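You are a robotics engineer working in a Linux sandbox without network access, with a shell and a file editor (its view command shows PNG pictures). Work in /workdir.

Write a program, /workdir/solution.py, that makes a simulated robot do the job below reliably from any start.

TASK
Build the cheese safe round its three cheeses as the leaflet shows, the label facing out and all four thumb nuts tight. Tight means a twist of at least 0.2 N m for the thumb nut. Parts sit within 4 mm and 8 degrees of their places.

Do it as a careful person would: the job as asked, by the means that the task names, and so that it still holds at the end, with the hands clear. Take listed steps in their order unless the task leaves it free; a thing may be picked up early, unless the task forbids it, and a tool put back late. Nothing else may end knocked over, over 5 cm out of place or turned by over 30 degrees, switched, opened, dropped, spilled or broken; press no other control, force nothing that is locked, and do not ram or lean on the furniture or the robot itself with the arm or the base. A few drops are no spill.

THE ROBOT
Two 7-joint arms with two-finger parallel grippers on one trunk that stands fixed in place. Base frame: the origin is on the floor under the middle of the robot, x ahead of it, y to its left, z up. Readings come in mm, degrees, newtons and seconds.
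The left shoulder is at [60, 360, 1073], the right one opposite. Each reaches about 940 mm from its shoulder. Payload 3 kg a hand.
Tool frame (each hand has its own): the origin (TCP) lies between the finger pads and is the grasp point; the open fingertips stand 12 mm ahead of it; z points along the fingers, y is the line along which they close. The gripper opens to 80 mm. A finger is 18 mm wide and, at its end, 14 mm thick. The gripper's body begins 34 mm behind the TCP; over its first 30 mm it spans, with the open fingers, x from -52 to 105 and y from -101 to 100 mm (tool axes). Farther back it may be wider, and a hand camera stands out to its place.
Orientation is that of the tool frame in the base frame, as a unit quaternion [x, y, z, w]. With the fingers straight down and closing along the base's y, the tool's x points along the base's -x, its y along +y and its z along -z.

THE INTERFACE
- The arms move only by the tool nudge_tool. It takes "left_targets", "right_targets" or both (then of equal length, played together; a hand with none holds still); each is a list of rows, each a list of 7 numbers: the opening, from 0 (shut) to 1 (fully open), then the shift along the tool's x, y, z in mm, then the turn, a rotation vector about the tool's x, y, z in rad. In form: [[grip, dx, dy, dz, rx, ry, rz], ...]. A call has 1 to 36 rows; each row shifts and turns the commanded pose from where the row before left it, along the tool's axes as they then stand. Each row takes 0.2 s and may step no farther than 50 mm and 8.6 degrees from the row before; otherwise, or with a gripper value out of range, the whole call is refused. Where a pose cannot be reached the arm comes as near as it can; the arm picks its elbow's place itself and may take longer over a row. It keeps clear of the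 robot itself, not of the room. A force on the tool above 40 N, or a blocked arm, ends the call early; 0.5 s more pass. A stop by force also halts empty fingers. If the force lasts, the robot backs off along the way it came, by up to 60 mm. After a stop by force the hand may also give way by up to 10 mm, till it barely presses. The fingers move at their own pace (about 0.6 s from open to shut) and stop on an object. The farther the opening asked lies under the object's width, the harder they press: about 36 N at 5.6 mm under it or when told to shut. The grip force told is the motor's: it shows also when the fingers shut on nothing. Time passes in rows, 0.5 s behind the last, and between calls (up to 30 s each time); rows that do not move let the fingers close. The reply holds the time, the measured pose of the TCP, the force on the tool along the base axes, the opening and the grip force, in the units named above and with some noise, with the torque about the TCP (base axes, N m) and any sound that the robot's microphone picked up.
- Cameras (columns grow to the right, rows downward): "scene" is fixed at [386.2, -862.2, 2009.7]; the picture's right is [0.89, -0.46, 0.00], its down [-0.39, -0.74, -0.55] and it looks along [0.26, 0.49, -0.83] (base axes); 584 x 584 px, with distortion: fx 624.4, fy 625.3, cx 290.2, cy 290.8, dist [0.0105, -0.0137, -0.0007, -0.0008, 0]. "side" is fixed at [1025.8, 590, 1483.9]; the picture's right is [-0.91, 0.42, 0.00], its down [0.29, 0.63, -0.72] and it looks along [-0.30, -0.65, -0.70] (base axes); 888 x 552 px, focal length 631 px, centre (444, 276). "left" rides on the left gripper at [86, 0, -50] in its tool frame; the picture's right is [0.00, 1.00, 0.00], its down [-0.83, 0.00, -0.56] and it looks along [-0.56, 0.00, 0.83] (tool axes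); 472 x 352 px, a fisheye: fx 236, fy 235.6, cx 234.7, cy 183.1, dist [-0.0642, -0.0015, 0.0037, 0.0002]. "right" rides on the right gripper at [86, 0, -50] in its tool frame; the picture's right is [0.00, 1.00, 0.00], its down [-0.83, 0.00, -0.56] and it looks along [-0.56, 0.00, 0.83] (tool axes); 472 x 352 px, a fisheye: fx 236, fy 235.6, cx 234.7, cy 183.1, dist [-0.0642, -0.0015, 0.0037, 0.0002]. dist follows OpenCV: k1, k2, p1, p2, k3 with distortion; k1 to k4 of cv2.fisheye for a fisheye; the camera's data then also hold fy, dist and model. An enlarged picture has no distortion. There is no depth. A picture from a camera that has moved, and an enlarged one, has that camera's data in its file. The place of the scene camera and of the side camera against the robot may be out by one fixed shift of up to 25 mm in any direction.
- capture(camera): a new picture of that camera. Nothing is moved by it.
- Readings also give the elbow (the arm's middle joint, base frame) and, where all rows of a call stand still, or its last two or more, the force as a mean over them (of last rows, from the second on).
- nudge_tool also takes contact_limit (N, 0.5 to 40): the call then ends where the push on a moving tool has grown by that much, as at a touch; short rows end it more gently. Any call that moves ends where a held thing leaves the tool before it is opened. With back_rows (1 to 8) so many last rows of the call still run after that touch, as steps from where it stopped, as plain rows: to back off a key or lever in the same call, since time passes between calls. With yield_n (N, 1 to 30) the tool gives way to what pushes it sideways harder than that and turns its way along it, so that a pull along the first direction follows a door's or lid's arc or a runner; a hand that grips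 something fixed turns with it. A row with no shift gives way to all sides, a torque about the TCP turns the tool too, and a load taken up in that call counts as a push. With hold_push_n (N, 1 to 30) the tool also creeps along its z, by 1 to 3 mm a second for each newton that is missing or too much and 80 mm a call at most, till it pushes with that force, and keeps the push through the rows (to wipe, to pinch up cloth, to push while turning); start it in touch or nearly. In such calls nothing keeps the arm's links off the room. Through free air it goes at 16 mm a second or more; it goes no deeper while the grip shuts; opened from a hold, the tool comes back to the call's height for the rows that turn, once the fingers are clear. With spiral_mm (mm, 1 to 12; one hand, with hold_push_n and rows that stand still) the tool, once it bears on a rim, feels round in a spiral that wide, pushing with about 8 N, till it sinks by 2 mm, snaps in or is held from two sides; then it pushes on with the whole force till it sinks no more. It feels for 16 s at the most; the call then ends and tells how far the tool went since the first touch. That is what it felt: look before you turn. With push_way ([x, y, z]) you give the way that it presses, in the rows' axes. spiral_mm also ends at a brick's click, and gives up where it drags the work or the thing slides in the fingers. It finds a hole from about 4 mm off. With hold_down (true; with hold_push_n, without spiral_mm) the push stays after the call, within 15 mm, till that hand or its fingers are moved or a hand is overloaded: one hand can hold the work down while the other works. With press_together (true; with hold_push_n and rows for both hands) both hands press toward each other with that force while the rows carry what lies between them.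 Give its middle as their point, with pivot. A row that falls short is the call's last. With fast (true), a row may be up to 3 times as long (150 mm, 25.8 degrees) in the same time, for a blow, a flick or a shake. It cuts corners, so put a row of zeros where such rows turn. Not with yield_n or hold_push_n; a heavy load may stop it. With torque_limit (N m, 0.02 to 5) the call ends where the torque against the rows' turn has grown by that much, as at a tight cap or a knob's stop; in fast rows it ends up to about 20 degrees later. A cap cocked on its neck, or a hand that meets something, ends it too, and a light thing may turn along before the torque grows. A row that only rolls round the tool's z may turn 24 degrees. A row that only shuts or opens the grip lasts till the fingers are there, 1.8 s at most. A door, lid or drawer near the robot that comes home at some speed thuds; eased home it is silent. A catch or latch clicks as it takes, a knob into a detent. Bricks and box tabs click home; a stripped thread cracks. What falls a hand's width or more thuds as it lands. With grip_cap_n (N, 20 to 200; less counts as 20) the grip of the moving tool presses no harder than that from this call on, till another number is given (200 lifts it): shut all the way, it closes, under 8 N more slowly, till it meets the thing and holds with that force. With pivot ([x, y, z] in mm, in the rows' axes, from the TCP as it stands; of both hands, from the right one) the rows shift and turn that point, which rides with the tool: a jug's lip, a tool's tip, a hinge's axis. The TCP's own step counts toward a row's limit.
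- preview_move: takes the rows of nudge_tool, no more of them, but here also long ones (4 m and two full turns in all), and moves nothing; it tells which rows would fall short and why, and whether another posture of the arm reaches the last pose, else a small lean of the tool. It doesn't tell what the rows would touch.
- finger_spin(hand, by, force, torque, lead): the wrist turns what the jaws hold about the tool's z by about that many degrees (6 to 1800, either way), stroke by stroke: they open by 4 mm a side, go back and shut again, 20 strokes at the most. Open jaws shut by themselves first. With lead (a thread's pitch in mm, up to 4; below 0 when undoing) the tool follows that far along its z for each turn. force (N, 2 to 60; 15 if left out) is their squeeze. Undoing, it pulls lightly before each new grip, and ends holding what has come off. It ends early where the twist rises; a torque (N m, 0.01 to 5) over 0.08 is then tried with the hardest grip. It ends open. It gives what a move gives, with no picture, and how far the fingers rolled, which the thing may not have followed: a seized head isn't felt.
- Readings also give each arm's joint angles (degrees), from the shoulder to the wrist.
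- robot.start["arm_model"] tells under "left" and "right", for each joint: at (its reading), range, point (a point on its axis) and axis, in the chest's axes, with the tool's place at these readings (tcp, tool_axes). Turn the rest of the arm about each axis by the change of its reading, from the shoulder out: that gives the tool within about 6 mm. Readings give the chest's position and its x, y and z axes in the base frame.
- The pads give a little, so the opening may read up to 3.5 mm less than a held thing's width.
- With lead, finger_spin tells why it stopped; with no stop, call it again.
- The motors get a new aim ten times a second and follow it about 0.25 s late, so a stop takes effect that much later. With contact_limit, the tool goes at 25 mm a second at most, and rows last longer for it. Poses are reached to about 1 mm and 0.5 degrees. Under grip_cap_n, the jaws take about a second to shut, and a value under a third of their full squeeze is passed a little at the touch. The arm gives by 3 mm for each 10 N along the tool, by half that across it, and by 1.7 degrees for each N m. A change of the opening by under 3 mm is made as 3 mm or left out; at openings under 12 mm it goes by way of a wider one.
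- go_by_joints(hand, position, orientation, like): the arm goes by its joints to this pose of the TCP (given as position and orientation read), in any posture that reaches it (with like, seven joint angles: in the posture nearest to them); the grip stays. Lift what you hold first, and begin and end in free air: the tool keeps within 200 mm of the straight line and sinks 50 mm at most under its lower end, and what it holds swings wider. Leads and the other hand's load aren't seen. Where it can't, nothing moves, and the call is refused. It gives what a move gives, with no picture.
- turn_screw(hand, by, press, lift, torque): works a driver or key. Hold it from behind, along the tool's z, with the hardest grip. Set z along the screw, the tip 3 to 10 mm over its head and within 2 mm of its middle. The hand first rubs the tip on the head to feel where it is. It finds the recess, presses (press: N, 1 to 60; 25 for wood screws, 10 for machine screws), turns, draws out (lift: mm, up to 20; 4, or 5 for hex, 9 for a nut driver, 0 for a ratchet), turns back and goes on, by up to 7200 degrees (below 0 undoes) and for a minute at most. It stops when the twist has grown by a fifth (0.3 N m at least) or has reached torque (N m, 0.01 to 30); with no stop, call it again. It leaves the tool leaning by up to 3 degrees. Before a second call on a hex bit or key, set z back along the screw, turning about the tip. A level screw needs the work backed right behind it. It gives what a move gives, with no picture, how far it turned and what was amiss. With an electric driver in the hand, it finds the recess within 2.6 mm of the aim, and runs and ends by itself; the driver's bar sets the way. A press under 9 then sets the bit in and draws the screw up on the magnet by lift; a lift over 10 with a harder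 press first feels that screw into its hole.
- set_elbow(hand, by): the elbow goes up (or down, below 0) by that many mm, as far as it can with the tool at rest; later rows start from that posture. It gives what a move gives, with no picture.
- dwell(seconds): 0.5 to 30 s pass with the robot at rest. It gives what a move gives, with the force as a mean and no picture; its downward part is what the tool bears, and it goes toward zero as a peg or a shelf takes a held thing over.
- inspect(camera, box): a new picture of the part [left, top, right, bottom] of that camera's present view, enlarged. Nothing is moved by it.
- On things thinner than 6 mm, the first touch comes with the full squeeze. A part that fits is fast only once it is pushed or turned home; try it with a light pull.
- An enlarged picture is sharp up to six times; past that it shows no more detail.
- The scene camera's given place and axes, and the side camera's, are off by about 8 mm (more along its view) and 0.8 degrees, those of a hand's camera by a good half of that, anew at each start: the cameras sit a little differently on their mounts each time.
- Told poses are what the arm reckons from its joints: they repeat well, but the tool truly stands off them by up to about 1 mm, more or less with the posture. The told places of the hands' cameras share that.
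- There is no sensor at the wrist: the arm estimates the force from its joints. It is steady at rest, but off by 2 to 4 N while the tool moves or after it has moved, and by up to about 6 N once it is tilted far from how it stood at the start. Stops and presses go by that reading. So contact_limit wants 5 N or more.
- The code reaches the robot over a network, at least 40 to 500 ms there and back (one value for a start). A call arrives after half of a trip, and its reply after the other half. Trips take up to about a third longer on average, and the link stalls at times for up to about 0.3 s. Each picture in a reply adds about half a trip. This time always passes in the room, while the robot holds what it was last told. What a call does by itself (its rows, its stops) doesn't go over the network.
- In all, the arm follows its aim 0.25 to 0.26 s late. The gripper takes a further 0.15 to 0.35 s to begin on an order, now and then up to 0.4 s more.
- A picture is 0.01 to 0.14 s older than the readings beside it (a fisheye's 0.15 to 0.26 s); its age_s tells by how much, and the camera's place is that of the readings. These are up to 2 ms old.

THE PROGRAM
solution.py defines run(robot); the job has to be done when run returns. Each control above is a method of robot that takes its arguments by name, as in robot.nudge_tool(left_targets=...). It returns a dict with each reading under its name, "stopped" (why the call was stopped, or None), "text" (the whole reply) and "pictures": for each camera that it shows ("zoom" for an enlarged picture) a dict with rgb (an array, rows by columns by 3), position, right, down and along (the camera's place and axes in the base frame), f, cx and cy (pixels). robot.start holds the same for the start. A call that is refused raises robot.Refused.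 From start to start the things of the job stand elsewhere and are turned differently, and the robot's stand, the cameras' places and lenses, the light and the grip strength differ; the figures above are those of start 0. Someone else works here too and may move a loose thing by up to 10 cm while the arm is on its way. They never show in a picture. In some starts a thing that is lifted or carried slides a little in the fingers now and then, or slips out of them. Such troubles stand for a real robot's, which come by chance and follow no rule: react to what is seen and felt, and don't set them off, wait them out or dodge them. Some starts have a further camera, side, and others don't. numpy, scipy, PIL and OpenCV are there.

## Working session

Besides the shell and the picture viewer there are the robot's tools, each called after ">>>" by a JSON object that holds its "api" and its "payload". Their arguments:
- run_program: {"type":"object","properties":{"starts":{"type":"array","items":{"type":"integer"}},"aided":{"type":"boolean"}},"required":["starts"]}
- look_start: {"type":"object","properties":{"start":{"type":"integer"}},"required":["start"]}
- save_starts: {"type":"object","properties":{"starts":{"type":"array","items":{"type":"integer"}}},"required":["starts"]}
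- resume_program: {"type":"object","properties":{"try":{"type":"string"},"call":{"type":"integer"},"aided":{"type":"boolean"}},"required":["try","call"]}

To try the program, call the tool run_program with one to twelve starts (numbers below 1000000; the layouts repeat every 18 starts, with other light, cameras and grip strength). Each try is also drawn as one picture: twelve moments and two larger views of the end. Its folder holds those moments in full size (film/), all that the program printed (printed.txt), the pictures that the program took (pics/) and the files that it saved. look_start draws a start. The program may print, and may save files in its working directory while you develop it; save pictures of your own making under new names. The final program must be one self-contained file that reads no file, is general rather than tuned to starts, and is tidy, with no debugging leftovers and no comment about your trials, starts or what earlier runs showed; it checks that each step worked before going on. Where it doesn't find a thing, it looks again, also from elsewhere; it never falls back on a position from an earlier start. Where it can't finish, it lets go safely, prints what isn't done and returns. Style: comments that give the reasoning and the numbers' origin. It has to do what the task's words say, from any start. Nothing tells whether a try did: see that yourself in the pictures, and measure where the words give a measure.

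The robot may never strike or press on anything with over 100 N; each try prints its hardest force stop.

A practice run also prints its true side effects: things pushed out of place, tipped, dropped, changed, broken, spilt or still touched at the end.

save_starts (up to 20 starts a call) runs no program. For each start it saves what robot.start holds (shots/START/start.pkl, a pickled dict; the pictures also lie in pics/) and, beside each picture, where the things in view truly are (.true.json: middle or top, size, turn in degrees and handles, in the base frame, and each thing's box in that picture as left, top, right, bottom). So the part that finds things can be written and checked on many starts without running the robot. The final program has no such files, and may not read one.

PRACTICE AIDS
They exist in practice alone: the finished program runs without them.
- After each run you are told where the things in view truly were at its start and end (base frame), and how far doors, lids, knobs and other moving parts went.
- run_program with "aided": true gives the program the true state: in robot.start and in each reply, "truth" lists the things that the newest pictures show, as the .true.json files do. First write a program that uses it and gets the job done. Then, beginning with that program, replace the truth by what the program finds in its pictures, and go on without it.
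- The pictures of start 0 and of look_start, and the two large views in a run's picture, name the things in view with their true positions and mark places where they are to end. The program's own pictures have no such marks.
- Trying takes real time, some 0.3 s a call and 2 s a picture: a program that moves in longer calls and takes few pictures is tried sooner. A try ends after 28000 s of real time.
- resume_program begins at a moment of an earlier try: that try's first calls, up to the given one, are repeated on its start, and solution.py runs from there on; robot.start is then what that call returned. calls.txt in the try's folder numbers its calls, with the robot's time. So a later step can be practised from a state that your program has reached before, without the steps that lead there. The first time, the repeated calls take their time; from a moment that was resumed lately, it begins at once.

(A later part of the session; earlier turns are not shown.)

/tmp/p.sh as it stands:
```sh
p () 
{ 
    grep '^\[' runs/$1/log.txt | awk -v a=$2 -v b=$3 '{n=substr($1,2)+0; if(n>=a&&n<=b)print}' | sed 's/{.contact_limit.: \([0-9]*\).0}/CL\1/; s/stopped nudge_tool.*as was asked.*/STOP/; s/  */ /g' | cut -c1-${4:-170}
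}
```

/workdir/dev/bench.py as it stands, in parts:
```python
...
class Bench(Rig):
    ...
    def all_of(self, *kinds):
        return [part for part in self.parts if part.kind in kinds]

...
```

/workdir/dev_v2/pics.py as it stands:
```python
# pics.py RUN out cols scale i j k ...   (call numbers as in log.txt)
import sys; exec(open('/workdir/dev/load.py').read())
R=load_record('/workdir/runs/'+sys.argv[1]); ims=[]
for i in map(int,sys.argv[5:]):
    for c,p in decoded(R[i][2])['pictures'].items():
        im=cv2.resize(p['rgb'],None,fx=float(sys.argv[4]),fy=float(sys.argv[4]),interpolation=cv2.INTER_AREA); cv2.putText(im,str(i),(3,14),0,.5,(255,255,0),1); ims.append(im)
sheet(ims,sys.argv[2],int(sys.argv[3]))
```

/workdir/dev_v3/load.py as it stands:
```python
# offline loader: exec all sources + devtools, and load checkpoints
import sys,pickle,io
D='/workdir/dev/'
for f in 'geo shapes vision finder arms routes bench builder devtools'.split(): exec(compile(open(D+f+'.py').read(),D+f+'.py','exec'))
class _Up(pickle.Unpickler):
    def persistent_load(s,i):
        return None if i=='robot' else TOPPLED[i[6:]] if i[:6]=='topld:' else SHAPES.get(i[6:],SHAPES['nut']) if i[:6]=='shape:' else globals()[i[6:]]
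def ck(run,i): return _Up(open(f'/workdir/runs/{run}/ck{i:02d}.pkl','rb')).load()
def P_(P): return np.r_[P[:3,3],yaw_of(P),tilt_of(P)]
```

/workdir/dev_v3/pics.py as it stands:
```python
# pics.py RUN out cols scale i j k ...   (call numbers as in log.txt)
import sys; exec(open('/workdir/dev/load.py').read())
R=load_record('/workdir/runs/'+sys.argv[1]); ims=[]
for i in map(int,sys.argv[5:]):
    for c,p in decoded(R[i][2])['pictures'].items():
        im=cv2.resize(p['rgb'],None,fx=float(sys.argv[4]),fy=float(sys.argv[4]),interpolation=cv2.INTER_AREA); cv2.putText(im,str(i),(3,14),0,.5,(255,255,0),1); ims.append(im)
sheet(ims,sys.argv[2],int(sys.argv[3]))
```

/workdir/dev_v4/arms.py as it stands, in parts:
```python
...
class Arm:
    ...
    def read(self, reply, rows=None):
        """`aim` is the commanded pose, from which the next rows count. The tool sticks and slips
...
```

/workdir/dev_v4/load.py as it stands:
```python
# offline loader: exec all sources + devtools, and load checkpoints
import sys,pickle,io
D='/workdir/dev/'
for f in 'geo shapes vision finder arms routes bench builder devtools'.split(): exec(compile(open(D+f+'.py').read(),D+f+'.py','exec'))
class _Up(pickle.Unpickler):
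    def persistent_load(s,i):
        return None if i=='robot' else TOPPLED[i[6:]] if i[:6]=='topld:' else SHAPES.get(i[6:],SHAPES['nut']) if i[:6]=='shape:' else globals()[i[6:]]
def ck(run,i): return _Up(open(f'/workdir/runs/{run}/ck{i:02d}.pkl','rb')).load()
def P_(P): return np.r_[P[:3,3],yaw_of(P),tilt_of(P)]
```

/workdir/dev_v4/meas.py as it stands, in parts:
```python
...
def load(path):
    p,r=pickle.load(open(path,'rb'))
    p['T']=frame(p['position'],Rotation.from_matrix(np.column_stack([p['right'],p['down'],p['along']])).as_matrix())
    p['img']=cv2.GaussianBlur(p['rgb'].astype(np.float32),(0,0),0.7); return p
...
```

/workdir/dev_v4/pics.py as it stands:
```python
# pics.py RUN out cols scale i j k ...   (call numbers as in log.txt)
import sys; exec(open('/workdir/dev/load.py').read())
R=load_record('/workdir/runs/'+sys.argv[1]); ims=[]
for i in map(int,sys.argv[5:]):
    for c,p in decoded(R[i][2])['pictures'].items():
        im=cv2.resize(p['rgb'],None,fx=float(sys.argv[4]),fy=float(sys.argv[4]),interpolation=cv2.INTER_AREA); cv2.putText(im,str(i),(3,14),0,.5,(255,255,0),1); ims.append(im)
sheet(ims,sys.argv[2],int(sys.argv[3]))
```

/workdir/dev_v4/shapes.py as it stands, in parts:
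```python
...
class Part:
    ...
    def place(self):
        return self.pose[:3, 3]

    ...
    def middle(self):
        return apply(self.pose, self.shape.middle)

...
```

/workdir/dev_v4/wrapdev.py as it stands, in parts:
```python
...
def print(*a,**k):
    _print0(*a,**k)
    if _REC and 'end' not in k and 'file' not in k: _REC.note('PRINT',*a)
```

```bash
cd /workdir; source /tmp/p.sh; p 019_start30 330 371 130 | grep "fit nut\|make_out\|PRINT"; p 019_start30 412 474 150 | grep "fit nut\|make_out\|PRINT\|hold_push" | cut -c1-120;  p 019_start30 622 690 170 | sed 's/ M\[[^]]*\]//g' | grep -v "sup 0.[0-3]"
```

```text
[340 730] make_out wide short panel sup 0.90 middle [ 737.35 -160.58 743.35] yaw 82 tilt 90 up [ 0. 1. -0.]
[346 746] make_out close short panel sup 0.89 middle [ 737.7 -160.25 743.66] yaw 82 tilt 90 up [ 0. 1. -0.]
[348 762] fit nut sup 1.00 d [ 1.5 1.14 0.11 -0. -0. -0. ] at [615.58 -8.57 740.08 -0. 0. ]
[360 779] fit nut sup 0.82 d [-0.39 0.25 0.1 -0. 0. 0. ] at [ 620.28 -105.07 747.87 -120. 0. ]
[362 782] fit nut sup 0.96 d [ 2.26 1.31 0.11 0. -0. -0. ] at [664.07 2.19 739.95 -0. 0. ]
[416 916] make_out close short panel sup 0.85 middle [601.17 161.81 743.9 ] yaw 141 tilt 90 up [-0. 1. -0.]
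[422 933] make_out wide base sup 0.75 middle [ 672.62 -447.74 823.17] yaw -90 tilt 0 up [ 0. -0. 1.]
[428 950] make_out close base sup 0.76 middle [ 672.75 -447.84 822.91] yaw -90 tilt 0 up [ 0. -0. 1.]
[622 1340] play r2 [ 743.2 -353.5 958.2 85.54 0.01 -0.16] w38.3 g0.0 F[-0.9 1.3 -1.1] 
[622 1340] ===== 19 nut 3
[623 1346] play r19 [656.7 47.1 800.1 225.39 -0.03 -0.36] w38.3 g0.0 F[ 0.3 0.3 -1.7] 
[624 1346] PRINT Starting the step again: the nut isn't where it was.
[625 1348] play l2 [ 639.4 470.1 1018. 180.23 -0.23 0.23] w19.4 g0.1 F[ 2.3 0.1 -2.6] r2 [656.8 46.7 800.2 225.28 0.02 -0.26] w38.3 g0.2 F[ 0.4 0.2 -1.
[626 1350] play l2 [ 640.5 469.7 1020. 180.23 -0.23 0.23] w19.4 g0.1 F[ 1.7 -0.1 -2.8] 
[628 1358] play l11 [ 612.7 23.2 1011.2 207.07 0.25 0.06] w80.1 g0.1 F[ 1.8 -1.4 -2.4] r15 [ 628.2 -539.5 1022. 179.77 -0.11 -0. ] w38.3 g0.1 F[-1.5 2.
[630 1362] play l14 [ 642.5 94.4 1010.3 107.25 0.09 0.07] w80.1 g0.0 F[ 2.3 -0.2 -1.7] 
[632 1367] play l14 [ 708.2 53.1 1009.9 7.45 -0.13 -0.22] w80.1 g0.1 F[ 1.4 -1. -0.8] 
[633 1367] make_out wide nut sup 0.92 middle [750.76 48.1 760.49] yaw 3 tilt 100 up [ 0. 0.99 -0.17]
[634 1376] play l5 [784.5 63.6 895. 10.55 0.25 0.21] w80.1 g0.1 F[ 1.7 -1.8 -2.3] 
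[636 1381] play l14 [733.5 95.1 895.1 111.03 0.06 -0.09] w80.1 g0.1 F[ 1.7 -1.4 -1.9] 
[638 1385] play l14 [708.1 22.8 895.1 210.74 -0.02 0.36] w80.1 g0.1 F[ 1.7 -1.1 -3.4] 
[639 1385] make_out close nut sup 0.75 middle [755.68 47.65 761.48] yaw 1 tilt 102 up [-0. 0.98 -0.2 ]
[648 1406] play r4 [ 628.5 -538.6 1109.7 179.89 -0.11 -0. ] w38.3 g0.0 F[-0.7 0.1 -1.4] 
[650 1410] PRINT Starting the step again: the right arm finds no way.
[651 1412] play l2 [708. 22.4 895.3 210.6 -0.02 0.36] w80.1 g0.0 F[ 2. -1.7 -2.9] r2 [ 723.2 -243.3 1110.6 249.2 44.72 0.01] w38.3 g0.0 F[-2.2 -1.2 0.4]
[654 1431] play r29 [ 717.5 -266.2 806.1 99.52 -15.33 0.13] w38.3 g0.1 F[-0.5 0. 0. ] l12 [ 640.5 469.6 1021.9 179.89 0.23 -0.23] w80.1 g0.1 F[ 0.7 -1.
[655 1431] fit nut sup 0.92 d [ 0.67 0.17 0.14 -0. 0. 0. ] at [ 719.76 -278.76 740.27 90. 0. ]
[656 1432] play r1 [ 718. -269.8 787.8 99.52 -15.33 0.13] w38.3 g0.1 F[-3.1 2.7 0.9] 
[657 1435] play r8 [ 719.4 -277.6 757.2 99.39 -14.94 -0.16] w38.3 g0.1 F[-1.2 -0.2 1.5] CL7 
[658 1437] play r1 [ 719.4 -277.4 757.2 99.39 -14.94 -0.16] w23.8 g26.1 F[-1. -0.1 1.5] 
[659 1438] play r1 [ 719.3 -277.7 772.6 99.47 -14.93 -0.15] w23.8 g26.2 F[-1.3 0.4 0.6] 
[661 1442] play r5 [ 739.3 -238.7 777.4 129.14 -14.75 -0.02] w23.8 g26.2 F[-1.7 -1.1 0. ] 
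[662 1442] hold nut sup 0.97 d(tool) [ 0. -0.06 -0.21 0. -0. -0. ] at [ 3.01 -0.06 16.51 1.22 14.9 9.32]
[663 1444] play r1 [ 739.3 -239.2 761.8 129.51 -14.75 0.03] w23.8 g26.2 F[-1.7 -0.2 -1.3] 
[664 1445] play r4 [ 739.3 -239.1 756.8 129.51 -14.75 0.03] w23.8 g26.1 F[-1.7 0.2 1.9] CL7 
[665 1447] play r1 [ 739.1 -239.1 756.2 129.58 -15.12 -0.26] w37.8 g0.1 F[-2.8 -1.1 0.4] 
[666 1448] play r3 [ 730.6 -227.8 804.8 129.1 -15.06 0.09] w37.8 g0.0 F[-1.9 0.6 0.6] 
[667 1448] fit nut sup 0.93 d [-0.19 -0.22 0.12 -0. 0. 0. ] at [ 740.29 -240.06 740.12 120. 0. ]
[669 1459] play r29 [ 740.8 -240.6 799.8 299.84 -0.04 -0.16] w37.8 g0.1 F[-1.5 2.5 0.3] 
[670 1459] fit nut sup 0.98 d [-0.62 -0.02 0.12 -0. -0. 0. ] at [ 740.62 -240.59 740.24 120. 0. ]
[671 1461] play r1 [ 740.4 -240.2 775.8 300.25 -0.1 -0.06] w37.8 g0.0 F[-1.8 -0.2 0.2] 
[672 1464] play r6 [ 741.1 -240.6 754.4 300.25 -0.1 -0.06] w37.8 g0.1 F[-1.8 2.1 1.3] CL7 
[673 1465] play r1 [ 741.1 -240.6 754.4 299.74 -0.1 -0.06] w24.2 g26.6 F[0.3 1.1 1.8] 
[674 1466] play r1 [ 740.4 -240.8 768.4 299.74 -0.1 -0.06] w24.2 g26.0 F[-2.2 1. 1.9] 
[675 1472] play r25 [ 602.8 -544.9 942.4 256.68 -0.09 0.07] w24.2 g26.2 F[-1.3 0.2 -0.5] 
[676 1472] hold nut sup 0.99 d(tool) [ 0. -0.04 -0.32 -0. -0. 0. ] at [-0.23 -0.04 13.84 -0. 0.1 0. ]
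[677 1472] fit roof sup 0.93 d [-0.11 -0.49 -0.13 -0.08 0.06 0.38] at [ 672.91 -449.16 883.87 -90.25 0.1 ]
[678 1475] play r2 [ 602.9 -544.8 942.1 256.19 -0.09 0.07] w24.2 g25.8 F[-0.9 0.9 0.1] 
[680 1480] play r13 [ 602.5 -543.3 941.5 346.22 0.11 0.01] w24.2 g26.0 F[-0.5 0.3 -1.4] 
[681 1480] fit rod end sup 1.00 d [-1.11 0.02 0. -0. -0. 0. ] at [ 602.33 -542.58 905.87 -90.25 0. ]
[682 1482] play r2 [ 602.5 -543. 922.9 346.11 0.11 0.01] w24.2 g26.2 F[-0.1 1.4 -0.2] 
[683 1485] STOP
[683 1485] play r10 [ 602.3 -542.7 914.6 346.11 0.11 0.01] w24.2 g26.3 F[-2.2 1. 2.5] CL6 
[684 1486] play r1 [ 602.3 -542.7 914.6 346.11 0.11 0.01] w24.2 g26.5 F[-2.3 0.9 2.3] {'grip_cap_n': 32} 
[685 1490] play r15 [ 601.9 -542.2 913.8 66.08 0.22 0.13] w24.2 g25.6 F[-5.7 0.8 0.3] 
[686 1492] play r1 [ 602. -542.2 913.8 65.92 0.16 0.03] w38.3 g0.0 F[-1.8 0. 0.1] 
[687 1493] play r2 [ 602.3 -542.5 958.7 66.43 0.16 0.03] w38.3 g0.1 F[-1.7 -1.4 1. ] 
[687 1493] ===== 20 nut 4
[688 1498] play r16 [ 630.2 -540.3 1020.6 180.34 0.23 0.34] w38.3 g0.0 F[-0.8 1.2 0.4] 
[689 1500] EXC Traceback (most recent call last):
[689 1500] PRINT 
[690 1503] play l2 [ 640.5 469.6 1022. 179.89 0.23 -0.23] w80.1 g0.2 F[ 1.6 -2.6 -2.1] r2 [ 630. -540.3 1059.5 179.77 0.12 -0.23] w38.3 g0.0 F[-2.5 0.
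```

```bash
cd /workdir; cat > /tmp/tn.py <<'EOF'
exec(open('/workdir/dev/load.py').read())
for i in (1,13,14,19,20):
    b=ck('019_start30',i); print(i,[tuple(n.middle.round().astype(int).tolist()) for n in b.all_of('nut')],b.all_of('slate')[0].place.round())
EOF
python3 /tmp/tn.py; source /tmp/p.sh; p 019_start30 346 362 130| sed 's/ M\[[^]]*\]//g'; p 019_start30 428 474 150 | grep "PRINT\|fit" | cut -c1-120; python3 dev/pics.py 019_start30 /tmp/a.png 3 1 339 404 406 627 629 631 2>&1 | tail -2
```

```text
1 [(658, 47, 749), (614, -10, 749), (662, 1, 749), (620, 129, 749)] [ 617. -195.  740.]
13 [(658, 47, 749), (614, -10, 749), (662, 1, 749), (620, 129, 749)] [ 617. -195.  740.]
14 [(658, 47, 749), (620, -105, 757), (720, -279, 749), (618, -195, 757)] [ 617. -195.  740.]
19 [(658, 47, 749), (743, -353, 909), (720, -279, 749), (742, -544, 909)] [ 617. -195.  740.]
20 [(756, 48, 761), (742, -352, 908), (602, -542, 909), (742, -543, 909)] [ 617. -195.  740.]
[346 746] make_out close short panel sup 0.89 middle [ 737.7 -160.25 743.66] yaw 82 tilt 90 up [ 0. 1. -0.]
[347 762] play r18 [614.2 -9.8 800.2 209.8 -0.33 0.09] w37.8 g0.1 F[-1.9 0.2 1.1] 
[348 762] fit nut sup 1.00 d [ 1.5 1.14 0.11 -0. -0. -0. ] at [615.58 -8.57 740.08 -0. 0. ]
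[349 764] play r1 [616.3 -8.3 775.4 209.91 0.36 0.02] w37.8 g0.2 F[-2. 1.1 1.8] 
[350 766] play r6 [615.4 -8.9 754.8 209.91 0.02 -0.36] w37.8 g0.1 F[-1.3 1.7 1. ] CL7 
[351 768] play r1 [615.2 -8.7 754.9 209.91 -0.33 0.09] w24.0 g26.3 F[-0.5 1.2 0.8] 
[352 769] play r1 [615.1 -8.6 769.5 209.91 -0.22 0.06] w24.0 g26.5 F[-1.3 1.4 -0.4] 
[354 772] play r9 [ 620. -105.7 782.9 240. -0.37 -0.18] w24.0 g25.6 F[-2.1 2. 0.9] 
[355 772] hold nut sup 0.89 d(tool) [ 0. -0.15 -0.23 0. -0. 0. ] at [-0.31 -0.15 14.59 0. 0.33 0. ]
[356 774] play r1 [ 620. -105.5 768. 240.16 -0.47 -0.13] w24.0 g26.3 F[-2.2 1.8 2.2] 
[357 776] play r5 [ 620.1 -105.4 763.1 240.26 -0.1 0.06] w24.0 g25.7 F[-1.5 0.7 3.1] CL7 
[358 778] play r1 [ 619.3 -105.8 761.2 240.26 -0.1 0.06] w38.1 g0.0 F[-0.7 1.8 1. ] 
[359 779] play r3 [ 619.5 -106. 806.7 240.26 -0.1 0.06] w38.1 g0.1 F[0. 0.7 0.5] 
[360 779] fit nut sup 0.82 d [-0.39 0.25 0.1 -0. 0. 0. ] at [ 620.28 -105.07 747.87 -120. 0. ]
[361 782] play r4 [661.7 0.9 799.3 239.59 0.11 0.2 ] w38.1 g0.1 F[-0.6 0.5 -0.5] 
[362 782] fit nut sup 0.96 d [ 2.26 1.31 0.11 0. -0. -0. ] at [664.07 2.19 739.95 -0. 0. ]
[448 1003] fit short panel sup 0.74 d [-0.29 -0.08 0.34 0.15 0.25 -0.09] at [680.04 -78.92 750.44 -90.27 0.27]
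[457 1022] fit short panel right sup 0.88 d [-0. -0.06 0. -0.08 0. 0.07] at [-20.35 0.06 114.82 -0.08 -0.08 -0.07]
[458 1022] fit base sup 0.74 d [ 0.56 -0.52 0.17 -0.08 -0.04 0.14] at [ 672.14 -448.41 740.17 -90.21 0.09]
[459 1022] fit post top sup 0.98 d [ 0.64 -0.11 -0.27 -0. 0. -0.03] at [ 602.44 -543.26 883.9 -0.24 0. ]
[460 1022] fit post top sup 0.96 d [ 0.02 -0.64 0.08 -0.01 0. -0.45] at [ 742.43 -543.65 884.25 89.34 0.01]
[474 1052] fit short panel sup 0.74 d [ 0.03 0.36 -1.03 0.09 0.07 0.17] at [ 671.76 -543.77 759.14 179.96 0.11]
```

View /tmp/a.png

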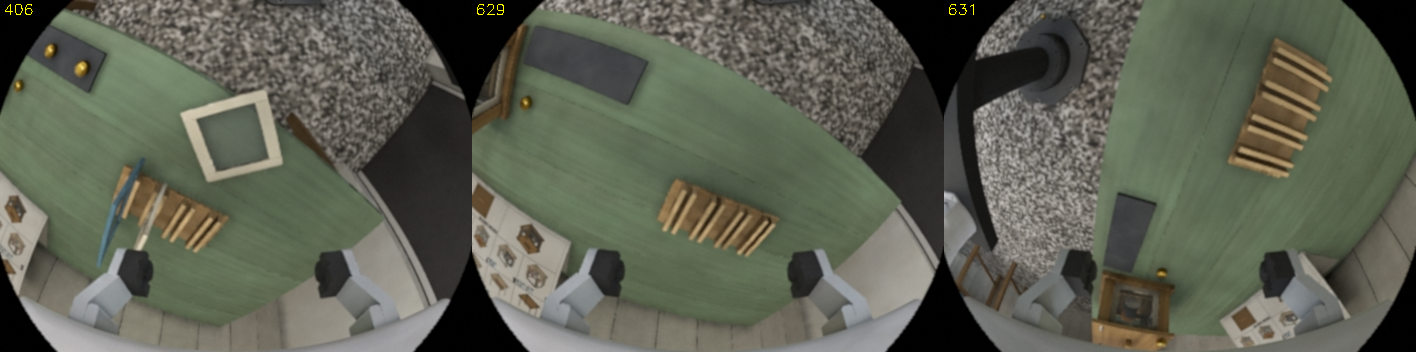

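```bash
cd /workdir; ls dev; wc -l dev/*.py
```

```text
arms.py
bench.py
bik.py
build.py
builder.py
devtools.py
e1.py
e2.py
e3.py
e4.py
e5.py
e6.py
e7.py
e8.py
ed.py
f1.py
f2.py
fake.py
fakeall.sh
finder.py
fsum.sh
geo.py
ik.py
lg
lib0.py
load.py
m1.py
m2.py
m3.py
m4.py
m5.py
meas.py
mkx.sh
mont.py
pics.py
rec.py
routes.py
rs.py
shapes.py
t1.py
t2.py
t3.py
t4.py
t5.py
t6.py
t7.py
v1.py
v2.py
v3.py
v4.py
v5.py
vision.py
wrapdev.py
x1.py
x2.py
x3.py
x4.py
x4t.py
x5.py
x5g.py
   208 dev/arms.py
   430 dev/bench.py
    27 dev/bik.py
    16 dev/build.py
   943 dev/builder.py
    51 dev/devtools.py
    30 dev/e1.py
    42 dev/e2.py
    15 dev/e3.py
    28 dev/e4.py
    20 dev/e5.py
    43 dev/e6.py
    20 dev/e7.py
    33 dev/e8.py
     9 dev/ed.py
    27 dev/f1.py
    14 dev/f2.py
   148 dev/fake.py
   346 dev/finder.py
    94 dev/geo.py
    22 dev/ik.py
    56 dev/lib0.py
     9 dev/load.py
     9 dev/m1.py
    23 dev/m2.py
    33 dev/m3.py
    17 dev/m4.py
    17 dev/m5.py
    65 dev/meas.py
    13 dev/mont.py
     7 dev/pics.py
    23 dev/rec.py
   161 dev/routes.py
    24 dev/rs.py
   277 dev/shapes.py
     6 dev/t1.py
    12 dev/t2.py
     6 dev/t3.py
    18 dev/t4.py
    19 dev/t5.py
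    17 dev/t6.py
    12 dev/t7.py
    26 dev/v1.py
    31 dev/v2.py
    39 dev/v3.py
    25 dev/v4.py
    13 dev/v5.py
   401 dev/vision.py
   105 dev/wrapdev.py
     6 dev/x1.py
    52 dev/x2.py
    17 dev/x3.py
   139 dev/x4.py
   139 dev/x4t.py
    76 dev/x5.py
    77 dev/x5g.py
  4536 total
```

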